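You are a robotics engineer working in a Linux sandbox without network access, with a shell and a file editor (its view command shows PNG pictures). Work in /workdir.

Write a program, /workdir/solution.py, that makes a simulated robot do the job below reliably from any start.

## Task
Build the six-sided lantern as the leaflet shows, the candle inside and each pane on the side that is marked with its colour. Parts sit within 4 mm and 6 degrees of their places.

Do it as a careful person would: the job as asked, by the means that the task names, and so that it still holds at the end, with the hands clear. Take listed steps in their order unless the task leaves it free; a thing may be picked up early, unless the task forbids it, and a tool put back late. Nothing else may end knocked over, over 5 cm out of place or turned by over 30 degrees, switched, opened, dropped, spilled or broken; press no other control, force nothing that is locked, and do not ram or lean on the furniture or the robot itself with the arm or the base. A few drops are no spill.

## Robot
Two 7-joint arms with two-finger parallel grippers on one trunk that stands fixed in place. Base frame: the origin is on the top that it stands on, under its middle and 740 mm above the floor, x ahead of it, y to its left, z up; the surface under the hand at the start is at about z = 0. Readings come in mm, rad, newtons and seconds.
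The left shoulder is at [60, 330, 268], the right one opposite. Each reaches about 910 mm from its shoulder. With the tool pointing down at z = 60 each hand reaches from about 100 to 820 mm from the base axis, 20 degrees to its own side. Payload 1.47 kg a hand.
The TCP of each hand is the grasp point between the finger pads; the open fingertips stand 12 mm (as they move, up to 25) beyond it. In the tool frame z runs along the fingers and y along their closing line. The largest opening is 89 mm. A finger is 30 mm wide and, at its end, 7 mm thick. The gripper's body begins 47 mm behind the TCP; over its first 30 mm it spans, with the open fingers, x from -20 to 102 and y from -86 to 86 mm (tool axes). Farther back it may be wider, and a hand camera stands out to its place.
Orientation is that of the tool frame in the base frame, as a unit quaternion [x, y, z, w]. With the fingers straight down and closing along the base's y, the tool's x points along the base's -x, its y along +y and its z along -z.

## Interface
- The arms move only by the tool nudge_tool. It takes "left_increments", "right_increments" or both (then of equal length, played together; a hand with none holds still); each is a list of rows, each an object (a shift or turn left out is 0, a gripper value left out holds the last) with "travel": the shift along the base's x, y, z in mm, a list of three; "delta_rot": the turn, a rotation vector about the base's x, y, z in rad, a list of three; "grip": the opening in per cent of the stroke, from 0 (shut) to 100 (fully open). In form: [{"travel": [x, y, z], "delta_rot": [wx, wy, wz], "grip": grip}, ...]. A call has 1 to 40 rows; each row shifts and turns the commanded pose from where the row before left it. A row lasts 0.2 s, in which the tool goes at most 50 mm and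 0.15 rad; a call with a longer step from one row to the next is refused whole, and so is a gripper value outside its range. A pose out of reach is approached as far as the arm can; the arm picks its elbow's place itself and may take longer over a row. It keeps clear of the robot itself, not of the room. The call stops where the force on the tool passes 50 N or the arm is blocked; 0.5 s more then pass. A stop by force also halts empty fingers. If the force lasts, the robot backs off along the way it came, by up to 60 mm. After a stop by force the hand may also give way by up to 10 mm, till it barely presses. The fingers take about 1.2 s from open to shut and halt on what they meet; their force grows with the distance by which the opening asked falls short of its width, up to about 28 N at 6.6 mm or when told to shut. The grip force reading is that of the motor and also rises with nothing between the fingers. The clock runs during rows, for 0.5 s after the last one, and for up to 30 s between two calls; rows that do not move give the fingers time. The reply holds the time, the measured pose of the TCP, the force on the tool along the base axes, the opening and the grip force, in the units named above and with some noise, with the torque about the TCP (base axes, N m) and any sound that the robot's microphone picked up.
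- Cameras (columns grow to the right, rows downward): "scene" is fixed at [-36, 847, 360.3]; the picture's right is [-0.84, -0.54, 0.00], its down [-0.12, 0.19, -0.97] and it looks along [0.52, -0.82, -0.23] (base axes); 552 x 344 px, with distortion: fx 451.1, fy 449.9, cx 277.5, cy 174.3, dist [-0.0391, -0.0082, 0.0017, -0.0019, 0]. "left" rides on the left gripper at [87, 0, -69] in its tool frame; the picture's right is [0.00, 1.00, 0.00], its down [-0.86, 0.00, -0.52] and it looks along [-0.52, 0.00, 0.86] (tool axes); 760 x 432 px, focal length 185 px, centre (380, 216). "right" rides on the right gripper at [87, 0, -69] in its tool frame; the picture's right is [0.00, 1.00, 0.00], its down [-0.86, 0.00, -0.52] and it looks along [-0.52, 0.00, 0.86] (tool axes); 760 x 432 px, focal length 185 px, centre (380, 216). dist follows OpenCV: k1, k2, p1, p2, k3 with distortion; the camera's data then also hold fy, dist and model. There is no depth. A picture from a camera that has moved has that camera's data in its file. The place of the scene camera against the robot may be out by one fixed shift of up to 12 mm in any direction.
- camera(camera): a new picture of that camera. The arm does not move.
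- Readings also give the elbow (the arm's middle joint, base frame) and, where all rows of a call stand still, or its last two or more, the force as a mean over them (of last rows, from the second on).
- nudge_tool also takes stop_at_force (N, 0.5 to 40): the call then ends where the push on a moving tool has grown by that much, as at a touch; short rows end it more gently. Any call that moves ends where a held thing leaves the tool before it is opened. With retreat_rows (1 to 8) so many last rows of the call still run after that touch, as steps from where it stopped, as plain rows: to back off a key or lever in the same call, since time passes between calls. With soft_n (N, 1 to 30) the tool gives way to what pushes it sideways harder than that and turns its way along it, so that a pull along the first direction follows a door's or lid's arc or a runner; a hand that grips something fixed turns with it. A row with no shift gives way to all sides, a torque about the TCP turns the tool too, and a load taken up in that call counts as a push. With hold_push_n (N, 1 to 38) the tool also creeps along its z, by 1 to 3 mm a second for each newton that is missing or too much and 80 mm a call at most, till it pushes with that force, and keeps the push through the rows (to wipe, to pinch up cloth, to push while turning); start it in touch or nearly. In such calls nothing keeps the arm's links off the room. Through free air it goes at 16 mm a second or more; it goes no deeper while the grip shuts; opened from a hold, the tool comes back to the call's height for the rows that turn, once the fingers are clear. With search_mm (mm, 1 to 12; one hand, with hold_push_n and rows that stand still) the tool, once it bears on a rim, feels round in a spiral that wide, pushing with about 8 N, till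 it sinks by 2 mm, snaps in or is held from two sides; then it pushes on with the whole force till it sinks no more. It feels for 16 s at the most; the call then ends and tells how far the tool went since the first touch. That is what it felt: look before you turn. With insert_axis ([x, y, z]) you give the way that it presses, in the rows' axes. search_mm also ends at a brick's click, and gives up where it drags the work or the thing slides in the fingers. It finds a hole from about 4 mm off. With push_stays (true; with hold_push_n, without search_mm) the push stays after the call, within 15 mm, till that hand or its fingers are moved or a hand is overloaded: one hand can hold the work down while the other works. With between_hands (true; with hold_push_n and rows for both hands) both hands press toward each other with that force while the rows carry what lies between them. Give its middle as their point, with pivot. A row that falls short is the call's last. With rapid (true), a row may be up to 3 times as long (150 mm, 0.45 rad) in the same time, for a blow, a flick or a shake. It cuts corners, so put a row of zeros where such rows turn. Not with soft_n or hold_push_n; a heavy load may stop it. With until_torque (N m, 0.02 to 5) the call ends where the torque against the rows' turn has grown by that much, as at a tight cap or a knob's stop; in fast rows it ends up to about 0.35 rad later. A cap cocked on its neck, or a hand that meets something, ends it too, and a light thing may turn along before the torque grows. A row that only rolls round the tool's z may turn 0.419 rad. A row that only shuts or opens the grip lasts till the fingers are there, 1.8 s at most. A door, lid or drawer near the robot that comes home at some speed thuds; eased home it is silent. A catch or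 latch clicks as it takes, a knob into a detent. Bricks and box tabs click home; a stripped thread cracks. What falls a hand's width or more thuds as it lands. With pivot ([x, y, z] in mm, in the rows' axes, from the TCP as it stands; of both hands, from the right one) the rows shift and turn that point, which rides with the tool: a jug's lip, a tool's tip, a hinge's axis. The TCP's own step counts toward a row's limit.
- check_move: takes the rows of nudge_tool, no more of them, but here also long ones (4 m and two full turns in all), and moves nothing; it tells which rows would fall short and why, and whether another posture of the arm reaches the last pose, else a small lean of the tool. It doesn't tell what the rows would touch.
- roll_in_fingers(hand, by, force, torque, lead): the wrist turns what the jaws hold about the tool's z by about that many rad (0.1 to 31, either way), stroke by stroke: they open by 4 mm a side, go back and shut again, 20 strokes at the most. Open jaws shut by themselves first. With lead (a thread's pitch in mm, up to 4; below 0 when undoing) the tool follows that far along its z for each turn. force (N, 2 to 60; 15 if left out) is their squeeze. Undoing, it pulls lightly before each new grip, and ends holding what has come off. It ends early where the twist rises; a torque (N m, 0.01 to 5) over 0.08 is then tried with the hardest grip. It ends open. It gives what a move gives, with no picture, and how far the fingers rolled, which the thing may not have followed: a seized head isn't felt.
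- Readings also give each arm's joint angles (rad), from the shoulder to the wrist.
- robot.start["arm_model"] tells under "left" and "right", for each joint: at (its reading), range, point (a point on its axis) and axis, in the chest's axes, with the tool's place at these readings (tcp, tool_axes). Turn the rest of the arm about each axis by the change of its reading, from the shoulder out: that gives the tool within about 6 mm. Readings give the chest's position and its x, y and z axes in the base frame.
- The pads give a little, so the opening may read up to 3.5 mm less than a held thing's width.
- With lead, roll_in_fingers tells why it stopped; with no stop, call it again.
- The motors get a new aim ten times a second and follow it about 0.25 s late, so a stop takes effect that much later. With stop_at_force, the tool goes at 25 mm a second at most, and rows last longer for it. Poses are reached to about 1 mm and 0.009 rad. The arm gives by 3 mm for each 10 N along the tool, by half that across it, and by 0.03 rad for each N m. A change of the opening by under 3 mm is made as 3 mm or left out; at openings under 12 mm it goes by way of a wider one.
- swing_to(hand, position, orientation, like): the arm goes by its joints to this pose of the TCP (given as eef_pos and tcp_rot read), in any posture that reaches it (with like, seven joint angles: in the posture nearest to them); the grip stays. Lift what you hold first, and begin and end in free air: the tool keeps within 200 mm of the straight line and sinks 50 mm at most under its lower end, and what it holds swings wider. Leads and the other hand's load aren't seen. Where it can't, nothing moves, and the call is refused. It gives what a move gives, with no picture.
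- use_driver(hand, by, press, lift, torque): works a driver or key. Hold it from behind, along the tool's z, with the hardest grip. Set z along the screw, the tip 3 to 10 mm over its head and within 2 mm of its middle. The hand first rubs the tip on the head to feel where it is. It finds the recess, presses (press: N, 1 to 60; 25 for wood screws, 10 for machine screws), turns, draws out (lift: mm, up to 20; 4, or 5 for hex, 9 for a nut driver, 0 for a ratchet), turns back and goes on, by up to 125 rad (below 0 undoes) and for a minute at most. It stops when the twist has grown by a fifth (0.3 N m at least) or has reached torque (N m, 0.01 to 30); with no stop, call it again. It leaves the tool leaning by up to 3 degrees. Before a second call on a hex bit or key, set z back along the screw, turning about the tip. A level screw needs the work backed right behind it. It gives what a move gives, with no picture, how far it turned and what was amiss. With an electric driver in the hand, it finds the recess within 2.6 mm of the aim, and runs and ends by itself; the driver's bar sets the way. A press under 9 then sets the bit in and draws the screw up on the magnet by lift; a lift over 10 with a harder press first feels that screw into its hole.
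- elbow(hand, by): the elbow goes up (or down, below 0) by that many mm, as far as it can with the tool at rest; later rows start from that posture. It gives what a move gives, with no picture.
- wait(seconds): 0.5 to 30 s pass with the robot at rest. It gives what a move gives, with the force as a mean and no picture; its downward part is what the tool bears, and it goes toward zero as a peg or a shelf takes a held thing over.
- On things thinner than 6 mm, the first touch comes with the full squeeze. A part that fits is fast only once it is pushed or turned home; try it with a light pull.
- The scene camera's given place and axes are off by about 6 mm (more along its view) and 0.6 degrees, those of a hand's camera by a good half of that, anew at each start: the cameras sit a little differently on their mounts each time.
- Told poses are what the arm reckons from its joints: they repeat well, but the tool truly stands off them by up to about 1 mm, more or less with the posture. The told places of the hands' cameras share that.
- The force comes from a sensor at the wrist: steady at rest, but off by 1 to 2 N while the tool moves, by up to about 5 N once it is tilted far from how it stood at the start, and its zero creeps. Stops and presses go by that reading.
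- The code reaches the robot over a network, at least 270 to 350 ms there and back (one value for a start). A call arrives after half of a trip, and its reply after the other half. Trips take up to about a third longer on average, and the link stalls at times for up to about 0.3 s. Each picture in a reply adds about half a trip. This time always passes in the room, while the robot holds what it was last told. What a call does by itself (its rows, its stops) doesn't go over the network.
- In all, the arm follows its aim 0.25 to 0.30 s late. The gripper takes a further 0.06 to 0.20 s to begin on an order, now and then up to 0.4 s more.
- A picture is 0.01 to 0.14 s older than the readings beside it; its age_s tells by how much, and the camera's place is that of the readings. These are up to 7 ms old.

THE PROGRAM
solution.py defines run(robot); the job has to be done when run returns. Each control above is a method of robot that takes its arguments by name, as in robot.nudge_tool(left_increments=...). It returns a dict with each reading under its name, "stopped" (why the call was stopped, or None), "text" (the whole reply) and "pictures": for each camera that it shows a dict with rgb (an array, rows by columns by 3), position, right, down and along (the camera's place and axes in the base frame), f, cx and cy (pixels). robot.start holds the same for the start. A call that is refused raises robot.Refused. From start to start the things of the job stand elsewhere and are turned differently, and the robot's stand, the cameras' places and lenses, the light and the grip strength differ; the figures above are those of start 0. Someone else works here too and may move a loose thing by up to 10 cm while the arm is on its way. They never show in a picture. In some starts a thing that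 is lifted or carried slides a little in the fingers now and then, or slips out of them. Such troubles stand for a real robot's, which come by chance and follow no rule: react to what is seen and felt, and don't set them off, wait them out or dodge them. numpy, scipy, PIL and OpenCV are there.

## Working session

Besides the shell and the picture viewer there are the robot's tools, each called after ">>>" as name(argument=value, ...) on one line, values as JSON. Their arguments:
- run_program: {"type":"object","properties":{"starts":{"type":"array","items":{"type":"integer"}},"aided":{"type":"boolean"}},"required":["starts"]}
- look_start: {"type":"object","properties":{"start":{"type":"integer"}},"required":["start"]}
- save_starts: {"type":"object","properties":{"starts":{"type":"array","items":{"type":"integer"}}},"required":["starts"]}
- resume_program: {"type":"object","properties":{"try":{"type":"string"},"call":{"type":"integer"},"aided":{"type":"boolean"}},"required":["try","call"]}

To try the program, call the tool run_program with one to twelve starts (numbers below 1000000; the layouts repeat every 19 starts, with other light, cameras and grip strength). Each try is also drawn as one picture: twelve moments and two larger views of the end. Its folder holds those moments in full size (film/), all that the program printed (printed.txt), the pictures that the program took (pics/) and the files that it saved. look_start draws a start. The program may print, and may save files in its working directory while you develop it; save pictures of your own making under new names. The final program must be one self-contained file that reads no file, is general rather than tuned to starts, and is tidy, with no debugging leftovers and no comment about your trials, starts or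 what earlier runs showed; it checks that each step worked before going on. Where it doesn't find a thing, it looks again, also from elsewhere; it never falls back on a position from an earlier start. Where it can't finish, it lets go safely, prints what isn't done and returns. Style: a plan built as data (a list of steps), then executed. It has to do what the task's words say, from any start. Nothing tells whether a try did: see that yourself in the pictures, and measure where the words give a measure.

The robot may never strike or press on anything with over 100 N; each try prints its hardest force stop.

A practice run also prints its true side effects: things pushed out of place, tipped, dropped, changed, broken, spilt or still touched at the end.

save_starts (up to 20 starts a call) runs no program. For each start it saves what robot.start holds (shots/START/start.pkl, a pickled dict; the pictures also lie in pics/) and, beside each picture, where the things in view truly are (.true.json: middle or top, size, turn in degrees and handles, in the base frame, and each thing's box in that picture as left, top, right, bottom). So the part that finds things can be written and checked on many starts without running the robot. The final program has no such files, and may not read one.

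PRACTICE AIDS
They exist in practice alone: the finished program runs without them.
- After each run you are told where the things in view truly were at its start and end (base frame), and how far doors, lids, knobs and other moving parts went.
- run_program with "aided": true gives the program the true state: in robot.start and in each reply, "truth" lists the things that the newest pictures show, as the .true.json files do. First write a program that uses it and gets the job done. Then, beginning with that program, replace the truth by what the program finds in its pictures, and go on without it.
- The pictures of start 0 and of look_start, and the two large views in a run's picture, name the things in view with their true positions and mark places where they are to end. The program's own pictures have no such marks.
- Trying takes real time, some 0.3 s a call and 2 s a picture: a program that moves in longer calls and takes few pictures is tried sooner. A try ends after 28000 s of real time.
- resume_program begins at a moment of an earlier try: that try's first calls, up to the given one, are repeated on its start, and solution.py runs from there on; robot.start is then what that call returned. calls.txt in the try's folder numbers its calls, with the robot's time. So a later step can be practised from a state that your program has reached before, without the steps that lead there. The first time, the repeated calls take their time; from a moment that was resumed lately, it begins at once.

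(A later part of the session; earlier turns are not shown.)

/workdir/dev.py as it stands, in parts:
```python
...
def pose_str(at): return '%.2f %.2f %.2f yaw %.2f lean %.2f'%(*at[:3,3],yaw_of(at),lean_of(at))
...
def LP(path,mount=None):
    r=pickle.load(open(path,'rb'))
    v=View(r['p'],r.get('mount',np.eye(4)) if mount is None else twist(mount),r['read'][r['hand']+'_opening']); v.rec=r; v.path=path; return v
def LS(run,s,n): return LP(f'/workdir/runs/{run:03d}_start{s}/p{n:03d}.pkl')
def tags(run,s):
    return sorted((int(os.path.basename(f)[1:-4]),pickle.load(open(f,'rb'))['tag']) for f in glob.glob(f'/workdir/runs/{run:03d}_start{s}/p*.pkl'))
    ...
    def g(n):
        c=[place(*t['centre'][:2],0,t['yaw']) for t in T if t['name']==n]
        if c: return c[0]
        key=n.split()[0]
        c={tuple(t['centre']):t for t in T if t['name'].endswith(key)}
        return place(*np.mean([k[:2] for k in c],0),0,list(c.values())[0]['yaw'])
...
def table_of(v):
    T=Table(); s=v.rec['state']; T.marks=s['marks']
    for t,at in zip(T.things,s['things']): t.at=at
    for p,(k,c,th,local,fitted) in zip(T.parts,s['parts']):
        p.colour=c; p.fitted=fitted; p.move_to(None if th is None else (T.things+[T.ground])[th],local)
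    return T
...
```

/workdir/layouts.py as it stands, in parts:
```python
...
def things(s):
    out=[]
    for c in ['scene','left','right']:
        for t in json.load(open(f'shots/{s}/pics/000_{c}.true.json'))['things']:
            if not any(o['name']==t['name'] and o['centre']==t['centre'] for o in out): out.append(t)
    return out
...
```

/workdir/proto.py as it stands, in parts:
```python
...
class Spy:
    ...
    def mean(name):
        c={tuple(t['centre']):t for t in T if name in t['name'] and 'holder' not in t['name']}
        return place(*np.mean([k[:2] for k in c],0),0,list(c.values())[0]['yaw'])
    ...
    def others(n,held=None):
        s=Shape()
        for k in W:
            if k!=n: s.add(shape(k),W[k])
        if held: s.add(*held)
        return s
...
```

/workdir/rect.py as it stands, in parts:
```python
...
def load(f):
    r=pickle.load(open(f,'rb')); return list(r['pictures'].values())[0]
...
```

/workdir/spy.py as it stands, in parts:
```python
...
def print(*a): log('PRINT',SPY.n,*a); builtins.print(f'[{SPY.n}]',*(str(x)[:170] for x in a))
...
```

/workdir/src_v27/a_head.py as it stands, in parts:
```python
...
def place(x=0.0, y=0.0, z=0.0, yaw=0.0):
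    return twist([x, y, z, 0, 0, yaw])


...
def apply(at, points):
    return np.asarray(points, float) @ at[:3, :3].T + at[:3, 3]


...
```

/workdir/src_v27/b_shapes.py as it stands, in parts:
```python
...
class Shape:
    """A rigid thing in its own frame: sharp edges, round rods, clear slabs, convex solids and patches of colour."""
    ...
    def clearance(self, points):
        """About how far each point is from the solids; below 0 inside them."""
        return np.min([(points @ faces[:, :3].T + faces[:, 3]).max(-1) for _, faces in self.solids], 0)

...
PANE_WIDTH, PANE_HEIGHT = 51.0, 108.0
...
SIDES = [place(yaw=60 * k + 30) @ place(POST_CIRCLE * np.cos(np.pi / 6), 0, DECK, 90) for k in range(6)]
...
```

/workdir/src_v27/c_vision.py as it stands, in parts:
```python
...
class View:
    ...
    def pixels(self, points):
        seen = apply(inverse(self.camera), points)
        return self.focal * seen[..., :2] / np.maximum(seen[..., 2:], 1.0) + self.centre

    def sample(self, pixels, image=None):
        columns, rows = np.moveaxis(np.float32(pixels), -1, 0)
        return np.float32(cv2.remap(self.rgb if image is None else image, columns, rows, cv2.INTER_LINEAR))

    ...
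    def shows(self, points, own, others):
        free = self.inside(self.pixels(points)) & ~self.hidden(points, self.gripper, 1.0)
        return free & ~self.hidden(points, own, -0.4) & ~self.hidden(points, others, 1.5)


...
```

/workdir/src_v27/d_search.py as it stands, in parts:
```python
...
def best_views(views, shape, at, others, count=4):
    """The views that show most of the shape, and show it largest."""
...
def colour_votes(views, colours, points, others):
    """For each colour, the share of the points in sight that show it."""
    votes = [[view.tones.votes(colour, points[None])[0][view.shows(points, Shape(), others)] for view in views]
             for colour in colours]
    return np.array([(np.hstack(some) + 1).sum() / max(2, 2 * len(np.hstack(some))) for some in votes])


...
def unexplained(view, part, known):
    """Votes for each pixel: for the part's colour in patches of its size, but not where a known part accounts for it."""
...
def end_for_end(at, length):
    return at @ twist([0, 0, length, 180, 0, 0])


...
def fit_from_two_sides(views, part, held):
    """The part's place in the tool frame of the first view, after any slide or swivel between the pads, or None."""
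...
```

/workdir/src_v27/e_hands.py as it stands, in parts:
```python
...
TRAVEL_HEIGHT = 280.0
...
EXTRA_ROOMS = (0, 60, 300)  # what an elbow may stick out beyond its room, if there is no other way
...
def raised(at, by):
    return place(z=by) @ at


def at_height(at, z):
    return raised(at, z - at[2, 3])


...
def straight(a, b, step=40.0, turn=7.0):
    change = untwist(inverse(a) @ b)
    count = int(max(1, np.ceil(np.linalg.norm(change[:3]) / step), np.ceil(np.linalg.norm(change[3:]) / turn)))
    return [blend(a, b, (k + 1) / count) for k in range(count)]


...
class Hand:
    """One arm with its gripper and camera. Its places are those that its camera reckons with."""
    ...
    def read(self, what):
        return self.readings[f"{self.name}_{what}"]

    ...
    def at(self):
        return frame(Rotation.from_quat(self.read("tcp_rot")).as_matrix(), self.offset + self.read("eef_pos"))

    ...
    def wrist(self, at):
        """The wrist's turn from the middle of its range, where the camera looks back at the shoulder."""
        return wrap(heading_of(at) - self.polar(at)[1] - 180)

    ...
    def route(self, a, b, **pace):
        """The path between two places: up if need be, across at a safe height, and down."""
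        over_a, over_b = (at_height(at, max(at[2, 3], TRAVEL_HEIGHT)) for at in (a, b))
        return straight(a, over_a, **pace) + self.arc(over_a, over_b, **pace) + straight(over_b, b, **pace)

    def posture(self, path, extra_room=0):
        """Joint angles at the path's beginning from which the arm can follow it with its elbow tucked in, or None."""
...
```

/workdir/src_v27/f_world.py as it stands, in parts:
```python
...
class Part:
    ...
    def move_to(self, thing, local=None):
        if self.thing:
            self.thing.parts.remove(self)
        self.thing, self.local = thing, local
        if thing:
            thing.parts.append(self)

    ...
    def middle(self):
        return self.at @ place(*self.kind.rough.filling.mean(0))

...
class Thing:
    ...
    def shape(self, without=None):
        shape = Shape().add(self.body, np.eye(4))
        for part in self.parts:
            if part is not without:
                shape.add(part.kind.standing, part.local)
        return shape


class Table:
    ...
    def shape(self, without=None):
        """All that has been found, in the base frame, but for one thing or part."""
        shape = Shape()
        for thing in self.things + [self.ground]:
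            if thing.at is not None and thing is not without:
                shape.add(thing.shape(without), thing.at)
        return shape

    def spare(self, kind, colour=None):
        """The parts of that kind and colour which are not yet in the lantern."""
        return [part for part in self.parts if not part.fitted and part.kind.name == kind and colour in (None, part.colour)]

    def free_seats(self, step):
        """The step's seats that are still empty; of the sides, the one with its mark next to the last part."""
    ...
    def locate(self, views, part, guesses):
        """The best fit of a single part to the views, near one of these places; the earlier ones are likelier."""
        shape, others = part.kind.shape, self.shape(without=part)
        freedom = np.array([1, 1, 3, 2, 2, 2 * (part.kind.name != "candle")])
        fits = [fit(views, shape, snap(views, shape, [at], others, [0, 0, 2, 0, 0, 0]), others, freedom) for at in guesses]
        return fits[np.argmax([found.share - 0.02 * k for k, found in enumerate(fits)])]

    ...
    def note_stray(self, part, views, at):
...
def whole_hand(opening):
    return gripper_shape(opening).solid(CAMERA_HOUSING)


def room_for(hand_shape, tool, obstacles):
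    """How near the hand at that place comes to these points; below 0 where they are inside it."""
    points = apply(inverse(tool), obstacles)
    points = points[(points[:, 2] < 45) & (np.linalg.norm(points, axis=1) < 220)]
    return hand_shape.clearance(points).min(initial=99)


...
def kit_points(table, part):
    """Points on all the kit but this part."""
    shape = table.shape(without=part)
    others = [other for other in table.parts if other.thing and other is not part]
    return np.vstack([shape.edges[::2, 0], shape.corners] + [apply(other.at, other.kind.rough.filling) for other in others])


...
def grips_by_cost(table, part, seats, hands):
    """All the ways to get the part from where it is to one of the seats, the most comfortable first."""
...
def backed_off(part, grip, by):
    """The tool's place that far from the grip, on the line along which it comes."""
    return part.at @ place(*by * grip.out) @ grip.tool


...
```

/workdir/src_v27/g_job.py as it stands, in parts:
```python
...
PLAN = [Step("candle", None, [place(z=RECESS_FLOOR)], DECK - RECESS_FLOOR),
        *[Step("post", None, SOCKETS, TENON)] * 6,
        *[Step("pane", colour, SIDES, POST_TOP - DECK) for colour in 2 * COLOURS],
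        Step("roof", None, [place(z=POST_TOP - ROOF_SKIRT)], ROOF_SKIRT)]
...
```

```bash
cd /workdir && for s in 45 47; do echo == $s; cut -c1-210 runs/035_start$s/printed.txt | head -42; done
```

```text
== 45
[44] SOUND ['heard: thud']
[45] candle: INJECTED DROP u 0.02
[61] FOUND ('table', '[233. -68.  24.] err [ 0.4 -2.2  4.6] lean 82.2/90 yaw 75/179') 
[63] WAY move right cost 600 lean 8
[73] candle: the fingers did not get hold of it
[90] FOUND ('candle', '[234. -63.  34.] err [ 2.6  1.5 15. ] lean 0.0/90 yaw 0/164') 
[94] LOST candle 0.29 77 watch<close_in<take<fetch
[101] candle: the candle is out of sight
[117] FOUND ('table', '[231. -65.  19.] err [ 0.3 -0.2 -0.1] lean 90.0/90 yaw 164/164') 
[120] WAY pass left cost 300 lean 0
[140] TWO SIDES candle s0.30 [-0.8  0.3  0.6  2.5  2.1  0. ] [420. -43. 285.] err [-0.2  1.6 -0.2] lean 3.1/3 yaw 142/99
[142] WAY seat right cost 25 lean 7
[283] SOUND ['heard: thud']
[284] post: INJECTED DROP u 0.28
[299] FOUND ('table', '[315. 216.  32.] err [-0.6  0.3  1. ] lean 90.0/90 yaw 71/-108') 
[301] WAY move left cost 684 lean 25
[330] FOUND ('table', '[314. 407.   9.] err [ 0.2 -0.4 -0.1] lean 90.0/90 yaw -175/-175') 
[333] WAY pass left cost 300 lean 0
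[353] TWO SIDES post s0.42 [-1.2 -0.5  0.   0.3 -0.2  0. ] [420. -56. 257.] err [ 0.4  0.5 -1.3] lean 0.5/1 yaw -140/-95
[355] WAY seat right cost 80 lean 20
[458] SOUND ['heard: thud']
[459] blue pane: INJECTED DROP u 0.81
[474] FOUND ('table', '[ 469. -235.    2.] err [ 0.1 -0.1  0. ] lean 90.0/90 yaw 30/-150') 
[474] NO WAY ways
[474] NO WAY shoves
[507] NO WAY ways
[507] NO WAY shoves
[538] NO WAY ways
[538] NO WAY shoves
[566] NO WAY ways
[566] NO WAY shoves
[595] NO WAY ways
[595] NO WAY shoves
[614] orange pane: INJECTED DROP u 0.95
[629] FOUND ('table', '[461.   8.  35.] err [-0.2  0.7  2.1] lean 70.5/108 yaw -21/-23') 
[629] NO WAY ways
[631] WAY move right cost 622 lean 45
[645] orange pane: the fingers did not get hold of it
[662] FOUND ('table', '[466.   4.  34.] err [0.5 0.3 0.7] lean 71.8/107 yaw -28/-30') 
[662] NO WAY ways
[664] WAY move right cost 640 lean 41
[692] FOUND ('table', '[ 375. -507.    2.] err [2.1 0.4 0. ] lean 90.0/90 yaw -61/-61') 
== 47
[164] SOUND ['heard: thud']
[165] post: INJECTED DROP u 1.01
[180] FOUND ('table', '[492. -68.   9.] err [ 1.   1.  -0.3] lean 90.0/90 yaw 22/-159') 
[183] WAY pass left cost 344 lean 0
[203] TWO SIDES post s0.48 [-0.4  0.3 -1.1  0.3  0.   0. ] [420. -57. 299.] err [ 1.   0.9 -1.8] lean 0.4/0 yaw -46/-91
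[205] WAY seat right cost 0 lean 0
[314] TWO SIDES pane s0.32 [-0.2 -1.  -1.4 -0.2 -0.3  2.2] [419. -55. 272.] err [ 0.8 -0.1 -0.9] lean 0.3/0 yaw 2/-180
[379] SOUND ['heard: thud']
[380] orange pane: INJECTED DROP u 0.84
[396] FOUND ('table', '[447. -28.   2.] err [0.8 0.1 0. ] lean 90.0/90 yaw -85/-85') 
[399] WAY pass left cost 333 lean 0
[419] TWO SIDES pane s0.44 [-0.2 -0.7 -0.4 -0.4 -0.2  0.4] [418. -60. 292.] err [ 0.2  0.6 -1.2] lean 0.4/180 yaw 0/0
[421] WAY seat right cost 110 lean 30
[444] JAM pane 36.3
[445] JAM pane 36.0
[456] JAM pane 36.8
[457] JAM pane 35.5
[465] TWO SIDES pane s0.28 [ 0.6 -0.4  0.7 -0.2 -0.3  0.8] [420. -56. 275.] err [ 0.2  0.5 -1.3] lean 0.1/180 yaw 1/0
[474] TWO SIDES pane s0.25 [-0.1 -0.  -0.   0.  -0.1  0. ] [419. -55. 275.] err [ 0.3  0.3 -1.4] lean 0.2/180 yaw 1/0
[483] TWO SIDES pane s0.32 [-0.1 -0.   0.   0.  -0.   0. ] [419. -55. 275.] err [ 0.3  0.6 -1.3] lean 0.2/180 yaw 1/0
[515] SOUND ['heard: thud, thud']
[516] blue pane: INJECTED DROP u 0.51
[531] FOUND ('table', '[421. -64.   2.] err [0.2 0.8 0. ] lean 90.0/90 yaw 123/-57') 
[534] WAY pass left cost 372 lean 0
[554] TWO SIDES pane s0.41 [ 0.2  0.9 -1.5  0.7 -0.   0.2] [419. -62. 258.] err [ 0.7  1.1 -1.9] lean 0.4/180 yaw -180/0
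[556] WAY seat right cost 40 lean 10
[671] roof: INJECTED DROP u 0.93
[686] FOUND ('table', '[614. 316.  41.] err [ -8.4 -17.7   8.1] lean 38.0/125 yaw -166/-81') 
[686] NO WAY ways
[688] SHOVE left [673. 247.  81.] [621. 277.  81.]
[689] stopped follow<glide<shove stopped in row 7 (left hand): the force on the tool passed its limit a [685.2, 242.9, 223.3]
[689] roof: the left arm did not get there (stopped in row 7 (left hand): the force on the tool passed its limit at 58 N (the readings are from after the stop); the commanded p
[704] FOUND ('table', '[623. 335.  33.] err [ 0.6  1.1 -0.4] lean 54.5/125 yaw -37/-81') 
[704] NO WAY ways
[706] SHOVE left [689. 267.  66.] [637. 297.  66.]
[728] FOUND ('table', '[603. 349.  34.] err [0.9 1.3 0.7] lean 55.4/125 yaw -40/-85') 
[730] SHOVE left [667. 269.  67.] [615. 299.  67.]
[751] FOUND ('table', '[577. 368.  34.] err [0.3 0.8 1.1] lean 54.8/125 yaw -11/-100') 
[751] NO WAY ways
[753] SHOVE left [556. 265.  68.] [556. 325.  68.]
[774] FOUND ('table', '[536. 349.  82.] err [-45.5 -38.   49.3] lean 54.9/125 yaw -49/-94') 
[777] WAY seat left cost 0 lean 55
```

```bash
cd /workdir && cat > t47.py <<'EOF'
# the taker's options in a pass:  RUN:START:N (N = number of the TWO SIDES line)
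exec(open('dev.py').read())
from collections import Counter
for a in sys.argv[1:]:
    run,s,n=map(int,a.split(':'))
    class R: start=pickle.load(open(f'shots/{s%19}/start.pkl','rb'))
    ns=[m for m,t in tags(run,s) if m<=n][-4:]
    V=[LS(run,s,m) for m in ns]
    rd=dict(R.start); rd.update(V[-1].rec['read']); H=Hand(R,'left',dict(R.start)),Hand(R,'right',dict(R.start))
    for h in H: h.readings=rd
    T=table_of(V[0]); st=V[0].rec['state']; part=T.parts[st['part']]; giver=H[V[0].rec['hand']=='right']; giver.part=part
    held=fit_from_two_sides(V,part,st['held']); at=V[0].tool@held; T.ground.body=V[0].gripper
    T.note_stray(part,V,end_for_end(at,PANE_HEIGHT) if part.colour and at[2,2]<0 else at)
    seats=T.free_seats([x for x in PLAN if x.kind==part.kind.name and x.colour==part.colour][0])
    print(a,ns,giver.name,pose_str(part.at),'seats',[pose_str(x.thing.at@x.local) for x in seats],'rooms',[round(h.elbow_room) for h in H])
    kit=kit_points(T,part)
    for nm,ss in (('seat',seats),('home',[part.home])):
      for cost,hand,grip,seat,end in [g for g in grips_by_cost(T,part,ss,H) if g[3]][:8]:
        near = backed_off(part, grip, 75); over = at_height(near, max(TRAVEL_HEIGHT, near[2, 3] + 30))
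        path = [over] + straight(over, near, 60) + [backed_off(part, grip, 0), near, over]; onward = hand.route(over, end, step=70, turn=25)
        print('  ',nm,round(cost),'gc',grip.cost,'wrist %.0f %.0f'%(hand.wrist(over),hand.wrist(end)),'z %.0f'%over[2,3],'room end %.1f'%room_for(whole_hand(round(grip.opening)-3),end,kit),[[int(hand.posture(p,r) is not None) for r in EXTRA_ROOMS] for p in (path,onward,path+onward)])
EOF
python3 t47.py 35:41:408 35:41:450 35:47:419 35:42:1425 35:42:600 35:42:656
```

```text
35:41:408 [401, 404, 406, 408] left 418.89 -61.38 238.65 yaw 3.22 lean 1.03 seats ['472.90 24.44 22.00 yaw 120.33 lean 0.00'] rooms [130, 285]
   seat 2136 gc 110 wrist -34 80 z 434 room end -9.9 [[1, 1, 1], [0, 0, 0], [0, 0, 0]]
   seat 2214 gc 170 wrist -34 80 z 434 room end -9.9 [[0, 0, 0], [0, 0, 0], [0, 0, 0]]
   seat 2389 gc 25 wrist -34 80 z 434 room end -12.4 [[1, 1, 1], [1, 1, 1], [1, 1, 1]]
   seat 2454 gc 60 wrist -34 80 z 434 room end -12.4 [[1, 1, 1], [1, 1, 1], [1, 1, 1]]
   seat 2568 gc 110 wrist 146 80 z 434 room end -9.9 [[1, 1, 1], [1, 1, 1], [1, 1, 1]]
   seat 2646 gc 170 wrist 146 80 z 434 room end -9.9 [[1, 1, 1], [1, 1, 1], [1, 1, 1]]
   seat 2821 gc 25 wrist 146 80 z 434 room end -12.4 [[1, 1, 1], [1, 1, 1], [1, 1, 1]]
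   seat 2886 gc 60 wrist 146 80 z 434 room end -12.4 [[1, 1, 1], [1, 1, 1], [1, 1, 1]]
   home 86 gc 0 wrist -34 32 z 434 room end 19.2 [[1, 1, 1], [1, 1, 1], [1, 1, 1]]
   home 139 gc 25 wrist -34 32 z 434 room end 12.9 [[1, 1, 1], [1, 1, 1], [1, 1, 1]]
   home 152 gc 40 wrist -34 32 z 434 room end 19.1 [[1, 1, 1], [1, 1, 1], [1, 1, 1]]
   home 222 gc 80 wrist -34 32 z 434 room end 10.8 [[1, 1, 1], [1, 1, 1], [1, 1, 1]]
   home 275 gc 60 wrist -34 32 z 434 room end 6.2 [[1, 1, 1], [1, 1, 1], [1, 1, 1]]
   home 535 gc 110 wrist -34 32 z 434 room end 1.7 [[1, 1, 1], [1, 1, 1], [1, 1, 1]]
   home 542 gc 0 wrist 146 32 z 434 room end 19.2 [[1, 1, 1], [1, 1, 1], [1, 1, 1]]
   home 593 gc 25 wrist 146 32 z 434 room end 12.9 [[1, 1, 1], [1, 1, 1], [1, 1, 1]]
35:41:450 [443, 446, 448, 450] right 420.43 61.61 205.38 yaw -0.09 lean 0.62 seats ['472.90 24.44 22.00 yaw 120.33 lean 0.00'] rooms [130, 285]
   seat 2825 gc 170 wrist 37 -23 z 400 room end -8.0 [[1, 1, 1], [0, 0, 0], [0, 0, 0]]
   seat 3250 gc 170 wrist -143 -23 z 400 room end -8.0 [[1, 1, 1], [1, 1, 1], [1, 1, 1]]
   seat 4039 gc 110 wrist 37 -23 z 400 room end -21.3 [[1, 1, 1], [1, 1, 1], [1, 1, 1]]
   seat 4042 gc 80 wrist 37 -23 z 400 room end -21.7 [[1, 1, 1], [0, 1, 1], [0, 1, 1]]
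   seat 4477 gc 80 wrist -143 -23 z 400 room end -21.7 [[1, 1, 1], [1, 1, 1], [1, 1, 1]]
   seat 4536 gc 110 wrist -143 -23 z 400 room end -21.3 [[1, 1, 1], [1, 1, 1], [1, 1, 1]]
   seat 4911 gc 40 wrist 37 -23 z 400 room end -27.3 [[1, 1, 1], [1, 1, 1], [1, 1, 1]]
   seat 5168 gc 60 wrist 37 -23 z 400 room end -29.0 [[1, 1, 1], [1, 1, 1], [1, 1, 1]]
   home 232 gc 0 wrist 37 -62 z 400 room end 29.0 [[1, 1, 1], [1, 1, 1], [1, 1, 1]]
   home 352 gc 25 wrist 37 -62 z 400 room end 19.1 [[1, 1, 1], [1, 1, 1], [1, 1, 1]]
   home 365 gc 60 wrist 37 -62 z 400 room end 10.8 [[1, 1, 1], [1, 1, 1], [1, 1, 1]]
   home 377 gc 40 wrist 37 -62 z 400 room end 12.2 [[1, 1, 1], [1, 1, 1], [1, 1, 1]]
   home 630 gc 110 wrist 37 -62 z 400 room end 3.7 [[1, 1, 1], [0, 0, 0], [0, 0, 0]]
   home 673 gc 0 wrist -143 -62 z 400 room end 29.0 [[1, 1, 1], [1, 1, 1], [1, 1, 1]]
   home 803 gc 25 wrist -143 -62 z 400 room end 19.1 [[1, 1, 1], [1, 1, 1], [1, 1, 1]]
   home 807 gc 40 wrist -143 -62 z 400 room end 12.2 [[1, 1, 1], [1, 1, 1], [1, 1, 1]]
35:47:419 [412, 415, 417, 419] left 418.38 -60.67 237.79 yaw 0.25 lean 0.36 seats ['445.35 113.67 22.00 yaw 135.95 lean 0.00'] rooms [130, 231]
   seat 472 gc 60 wrist -37 87 z 433 room end 3.2 [[1, 1, 1], [1, 1, 1], [1, 1, 1]]
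   seat 557 gc 25 wrist -37 87 z 433 room end -0.5 [[1, 1, 1], [1, 1, 1], [1, 1, 1]]
   seat 627 gc 110 wrist -37 87 z 433 room end 1.3 [[1, 1, 1], [0, 0, 0], [0, 0, 0]]
   seat 901 gc 60 wrist 143 87 z 433 room end 3.2 [[1, 1, 1], [1, 1, 1], [1, 1, 1]]
   seat 986 gc 25 wrist 143 87 z 433 room end -0.5 [[1, 1, 1], [1, 1, 1], [1, 1, 1]]
   seat 1040 gc 170 wrist -37 87 z 433 room end -2.5 [[0, 0, 0], [0, 0, 0], [0, 0, 0]]
   seat 1056 gc 110 wrist 143 87 z 433 room end 1.3 [[1, 1, 1], [1, 1, 1], [1, 1, 1]]
   seat 1469 gc 170 wrist 143 87 z 433 room end -2.5 [[1, 1, 1], [1, 1, 1], [1, 1, 1]]
   home 95 gc 0 wrist -37 71 z 433 room end 29.0 [[1, 1, 1], [1, 1, 1], [1, 1, 1]]
   home 149 gc 25 wrist -37 71 z 433 room end 36.7 [[1, 1, 1], [1, 1, 1], [1, 1, 1]]
   home 165 gc 40 wrist -37 71 z 433 room end 19.1 [[1, 1, 1], [1, 1, 1], [1, 1, 1]]
   home 214 gc 60 wrist -37 71 z 433 room end 35.4 [[1, 1, 1], [1, 1, 1], [1, 1, 1]]
   home 235 gc 80 wrist -37 71 z 433 room end 10.8 [[1, 1, 1], [1, 1, 1], [1, 1, 1]]
   home 294 gc 110 wrist -37 71 z 433 room end 34.7 [[1, 1, 1], [1, 1, 1], [1, 1, 1]]
   home 372 gc 170 wrist -37 71 z 433 room end 34.5 [[0, 0, 0], [0, 0, 0], [0, 0, 0]]
   home 532 gc 0 wrist 143 71 z 433 room end 29.0 [[1, 1, 1], [1, 1, 1], [1, 1, 1]]
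35:42:1425 [1418, 1421, 1423, 1425] right 418.80 53.76 198.81 yaw -88.43 lean 1.51 seats ['398.08 38.86 22.00 yaw 113.64 lean 0.00'] rooms [130, 195]
   seat 4929 gc 0 wrist 129 -26 z 394 room end -26.1 [[1, 1, 1], [1, 1, 1], [1, 1, 1]]
   seat 4975 gc 40 wrist -51 -26 z 394 room end -26.2 [[1, 1, 1], [1, 1, 1], [1, 1, 1]]
   seat 5420 gc 25 wrist 129 -26 z 394 room end -28.8 [[1, 1, 1], [1, 1, 1], [1, 1, 1]]
   seat 6263 gc 0 wrist -51 -26 z 394 room end -26.1 [[1, 1, 1], [1, 1, 1], [1, 1, 1]]
   home 586 gc 0 wrist 129 -36 z 394 room end 99.0 [[1, 1, 1], [1, 1, 1], [1, 1, 1]]
   home 617 gc 40 wrist -51 -36 z 394 room end 82.3 [[1, 1, 1], [1, 1, 1], [1, 1, 1]]
   home 641 gc 25 wrist 129 -36 z 394 room end 99.0 [[1, 1, 1], [0, 0, 0], [0, 0, 0]]
   home 1920 gc 0 wrist -51 -36 z 394 room end 99.0 [[1, 1, 1], [1, 1, 1], [1, 1, 1]]
35:42:600 [593, 596, 598, 600] left 419.16 -54.90 240.99 yaw -60.48 lean 5.24 seats ['374.22 -37.50 8.00 yaw -65.47 lean 0.00'] rooms [130, 195]
   seat 736 gc 60 wrist 173 162 z 452 room end 7.1 [[1, 1, 1], [0, 0, 0], [0, 0, 0]]
   seat 740 gc 230 wrist -126 -138 z 452 room end 2.2 [[1, 1, 1], [1, 1, 1], [1, 1, 1]]
   seat 744 gc 170 wrist -126 -138 z 452 room end 0.2 [[1, 1, 1], [1, 1, 1], [1, 1, 1]]
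   seat 943 gc 110 wrist 172 162 z 452 room end 3.9 [[0, 1, 1], [0, 0, 0], [0, 0, 0]]
   seat 1055 gc 110 wrist 142 132 z 452 room end 0.5 [[1, 1, 1], [1, 1, 1], [1, 1, 1]]
   seat 1187 gc 170 wrist 142 132 z 452 room end -0.8 [[1, 1, 1], [1, 1, 1], [1, 1, 1]]
   seat 1213 gc 170 wrist 172 162 z 452 room end -0.9 [[0, 1, 1], [0, 0, 0], [0, 0, 0]]
   seat 1234 gc 170 wrist -157 -168 z 452 room end -1.2 [[1, 1, 1], [0, 0, 0], [0, 0, 0]]
   home 197 gc 0 wrist -6 118 z 452 room end 36.6 [[1, 1, 1], [1, 1, 1], [1, 1, 1]]
   home 231 gc 60 wrist -66 58 z 452 room end 58.9 [[1, 1, 1], [1, 1, 1], [1, 1, 1]]
   home 234 gc 25 wrist -6 118 z 452 room end 31.4 [[1, 1, 1], [1, 1, 1], [1, 1, 1]]
   home 242 gc 60 wrist -36 88 z 452 room end 30.5 [[1, 1, 1], [1, 1, 1], [1, 1, 1]]
   home 246 gc 60 wrist -96 28 z 452 room end 60.0 [[1, 1, 1], [1, 1, 1], [1, 1, 1]]
   home 257 gc 10 wrist 114 -122 z 452 room end 6.8 [[1, 1, 1], [1, 1, 1], [1, 1, 1]]
   home 260 gc 40 wrist -7 118 z 452 room end 38.9 [[1, 1, 1], [1, 1, 1], [1, 1, 1]]
   home 261 gc 60 wrist -126 -2 z 452 room end 37.1 [[1, 1, 1], [1, 1, 1], [1, 1, 1]]
35:42:656 [649, 652, 654, 656] left 418.87 -55.61 238.07 yaw -95.60 lean 1.28 seats ['375.33 -36.63 8.00 yaw -66.02 lean 0.00'] rooms [130, 195]
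   seat 702 gc 110 wrist 107 131 z 450 room end -0.8 [[1, 1, 1], [1, 1, 1], [1, 1, 1]]
   seat 792 gc 170 wrist 107 131 z 450 room end -0.8 [[1, 1, 1], [1, 1, 1], [1, 1, 1]]
   seat 823 gc 60 wrist 137 161 z 450 room end 4.6 [[1, 1, 1], [0, 1, 1], [0, 1, 1]]
   seat 930 gc 110 wrist 137 161 z 450 room end 3.9 [[1, 1, 1], [0, 0, 0], [0, 0, 0]]
   seat 1140 gc 230 wrist -163 -139 z 450 room end 2.2 [[1, 1, 1], [1, 1, 1], [1, 1, 1]]
   seat 1200 gc 170 wrist 137 161 z 450 room end -0.9 [[1, 1, 1], [0, 0, 0], [0, 0, 0]]
   seat 1223 gc 170 wrist 167 -169 z 450 room end -1.2 [[1, 1, 1], [0, 0, 0], [0, 0, 0]]
   seat 1358 gc 170 wrist -163 -139 z 450 room end -2.0 [[1, 1, 1], [1, 1, 1], [1, 1, 1]]
   home 180 gc 0 wrist 107 -92 z 450 room end 30.5 [[1, 1, 1], [1, 1, 1], [1, 1, 1]]
   home 185 gc 0 wrist -43 118 z 450 room end 36.2 [[1, 1, 1], [1, 1, 1], [1, 1, 1]]
   home 195 gc 0 wrist 137 -62 z 450 room end 36.2 [[1, 1, 1], [1, 1, 1], [1, 1, 1]]
   home 212 gc 10 wrist 77 -122 z 450 room end 7.6 [[1, 1, 1], [1, 1, 1], [1, 1, 1]]
   home 228 gc 25 wrist 107 -92 z 450 room end 24.1 [[1, 1, 1], [1, 1, 1], [1, 1, 1]]
   home 230 gc 60 wrist -73 88 z 450 room end 30.5 [[1, 1, 1], [1, 1, 1], [1, 1, 1]]
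   home 237 gc 25 wrist -42 118 z 450 room end 31.0 [[1, 1, 1], [1, 1, 1], [1, 1, 1]]
   home 237 gc 60 wrist -103 58 z 450 room end 59.5 [[1, 1, 1], [1, 1, 1], [1, 1, 1]]
```

```bash
cd /workdir && cat > t48.py <<'EOF'
exec(open('dev.py').read())
from collections import defaultdict
out=defaultdict(list)
for d in sorted(glob.glob('runs/03[45]_start*')):
    F=sorted(glob.glob(d+'/p*.pkl'),key=lambda f:int(os.path.basename(f)[1:-4]))
    for f in F[12:260]:
        r=pickle.load(open(f,'rb'))
        if not r['tag'].startswith('confirm'): continue
        v=LP(f); T=table_of(v); part=[p for p in T.plinth.parts if not p.fitted]
        if not part: continue
        part=part[0]
        c=colour_votes([v],[part.tone],apply(part.at,part.kind.rough.filling),T.shape(without=part))[0]
        out[part.kind.name].append(round(float(c),2))
for k,x in out.items(): print(k,len(x),sorted(x)[:14],np.median(x))
for run,s,n,where in ((35,42,399,'plinth'),(35,45,90,'home')):
    V=[LS(run,s,m) for m,t in tags(run,s) if m<=n][-(3 if s==42 else 7):]
    T=table_of(V[-1]); part=T.spare('candle')[0]
    if where=='plinth': part.move_to(T.plinth,PLAN[0].seats[0])
    else: T.things[-1].at=place(234,-63); part.move_to(T.things[-1],np.eye(4))
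    o=T.shape(without=part); B=best_views(V,part.kind.shape,part.at,o,3)
    print(s,colour_votes(B,[part.tone],apply(part.at,part.kind.rough.filling),o),T.locate(B,part,[raised(part.at, z) for z in range(0, 17, 4)])[1:3])
EOF
python3 t48.py; grep -h "locate" runs/034_*/log.txt | awk '{k=$4; for(i=1;i<=NF;i++) if($i ~ /^s[01]\./) print k,$i}' | sort | uniq -c | awk '{print $2,$3,$1}' | awk '{a[$1]=a[$1]" "$2"x"$3} END{for(k in a) print k,a[k]}' | cut -c1-250
```

```text
candle 15 [0.4, 0.43, 0.45, 0.49, 0.5, 0.52, 0.6, 0.61, 0.61, 0.66, 0.71, 0.75, 0.76, 0.82] 0.61
post 96 [0.48, 0.49, 0.53, 0.61, 0.63, 0.65, 0.67, 0.68, 0.68, 0.69, 0.69, 0.7, 0.71, 0.71] 0.8
pane 89 [0.58, 0.58, 0.59, 0.61, 0.63, 0.65, 0.66, 0.68, 0.68, 0.69, 0.7, 0.71, 0.72, 0.75] 0.91
roof 12 [0.85, 0.86, 0.87, 0.87, 0.87, 0.88, 0.88, 0.88, 0.88, 0.92, 0.92, 0.92] 0.88
42 [0.] (np.float64(0.5897435897435898), 156)
45 [0.57] (np.float64(0.6228070175438597), 228)
candle  s0.93x1 s0.94x1 s0.96x4 s0.98x2
roof  s0.87x2 s0.93x1 s0.95x3 s0.97x1 s0.99x1 s1.00x2
post  s0.11x1 s0.12x1 s0.13x2 s0.71x1 s0.77x1 s0.78x1 s0.79x3 s0.80x1 s0.82x1 s0.83x1 s0.84x3 s0.85x2 s0.86x6 s0.87x1 s0.88x5 s0.89x4 s0.91x2 s0.93x3 s0.94x3 s0.95x2 s0.96x3 s0.97x3 s0.98x2
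pane  s0.23x1 s0.24x1 s0.34x2 s0.80x1 s0.87x1 s0.89x1 s0.90x7 s1.00x38
```

```bash
cd /workdir && cat > t49.py <<'EOF'
exec(open('dev.py').read())
import re
for d in sorted(glob.glob('runs/03[45]_start*')):
    run,s=int(d[5:8]),int(d.split('start')[-1]); tg=None; k=0
    for line in open(d+'/printed.txt'):
        m=re.match(r"\[(\d+)\] FOUND \('table', '\[(.*?)\] err \[(.*?)\]",line)
        if not m: continue
        k+=1
        if k>9 and s!=45 or k>22: continue
        n=int(m[1]); c=np.array(m[2].split(),float); err=np.linalg.norm(np.array(m[3].split(),float))
        tg=tg or tags(run,s)
        before=[a for a,t in tg if a<=n and 'look_for' in t][-7:]; after=[a for a,t in tg if a>n]
        if not after: continue
        T=table_of(LS(run,s,after[0]))
        P=[p for p in T.ground.parts if np.linalg.norm(p.middle[:3,3]-c)<25]
        if not P: continue
        part=P[0]; V=[LS(run,s,a) for a in before]; others=T.shape(without=part)
        known=[o for o in T.parts if o.thing and o is not part]
        B=best_views(V,part.kind.rough,part.at,others); pts=apply(part.at,part.kind.rough.filling)
        x=np.hstack([v.sample(v.pixels(pts)[None],np.float32(unexplained(v,part,known)))[0][v.shows(pts,Shape(),others)] for v in B])
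        print(s,n,part.kind.name,'err %.0f'%err,'mean %.2f'%x.mean(),'pos %.2f'%(x>0.2).mean(),len(x),'inside %.2f'%(others.clearance(pts)<-1.5).mean(),flush=True)
EOF
python3 t49.py 2>&1 | sort -k9 -n | awk '{print}' | sed -n '1,30p'; 
```

```text
45 961 pane err 15 mean -0.00 pos 0.01 270 inside 0.42
45 1156 pane err 20 mean -0.04 pos 0.06 179 inside 0.37
45 1210 pane err 15 mean 0.07 pos 0.09 258 inside 0.25
45 1188 pane err 19 mean -0.06 pos 0.27 251 inside 0.57
42 1014 pane err 1 mean -0.04 pos 0.34 1728 inside 0.00
42 1096 pane err 2 mean -0.04 pos 0.34 1728 inside 0.00
42 1136 pane err 2 mean 0.03 pos 0.36 1728 inside 0.00
42 1054 pane err 2 mean 0.05 pos 0.38 1728 inside 0.00
37 322 pane err 1 mean 0.22 pos 0.47 1728 inside 0.00
42 778 pane err 2 mean 0.24 pos 0.48 1728 inside 0.00
45 117 candle err 0 mean 0.42 pos 0.57 940 inside 0.00
39 60 candle err 2 mean 0.43 pos 0.58 940 inside 0.00
41 385 pane err 2 mean 0.69 pos 0.70 1712 inside 0.00
47 396 pane err 1 mean 0.69 pos 0.70 1728 inside 0.00
36 233 post err 1 mean 0.61 pos 0.71 810 inside 0.00
45 737 pane err 0 mean 0.70 pos 0.71 1728 inside 0.00
45 917 pane err 1 mean 0.72 pos 0.71 1728 inside 0.00
41 428 pane err 2 mean 0.74 pos 0.72 1728 inside 0.00
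45 692 pane err 2 mean 0.75 pos 0.72 1728 inside 0.00
45 61 candle err 5 mean 0.72 pos 0.73 940 inside 0.00
37 379 pane err 4 mean 0.73 pos 0.74 1728 inside 0.00
42 633 post err 1 mean 0.72 pos 0.74 808 inside 0.00
42 867 pane err 1 mean 0.78 pos 0.74 1716 inside 0.00
39 603 pane err 2 mean 0.76 pos 0.75 1728 inside 0.00
40 658 pane err 0 mean 0.78 pos 0.75 1716 inside 0.00
42 810 pane err 0 mean 0.78 pos 0.75 1728 inside 0.00
43 127 post err 1 mean 0.73 pos 0.76 825 inside 0.00
45 778 pane err 1 mean 0.81 pos 0.76 1728 inside 0.00
45 823 pane err 1 mean 0.81 pos 0.76 1728 inside 0.00
45 853 pane err 1 mean 0.81 pos 0.76 1728 inside 0.00
```

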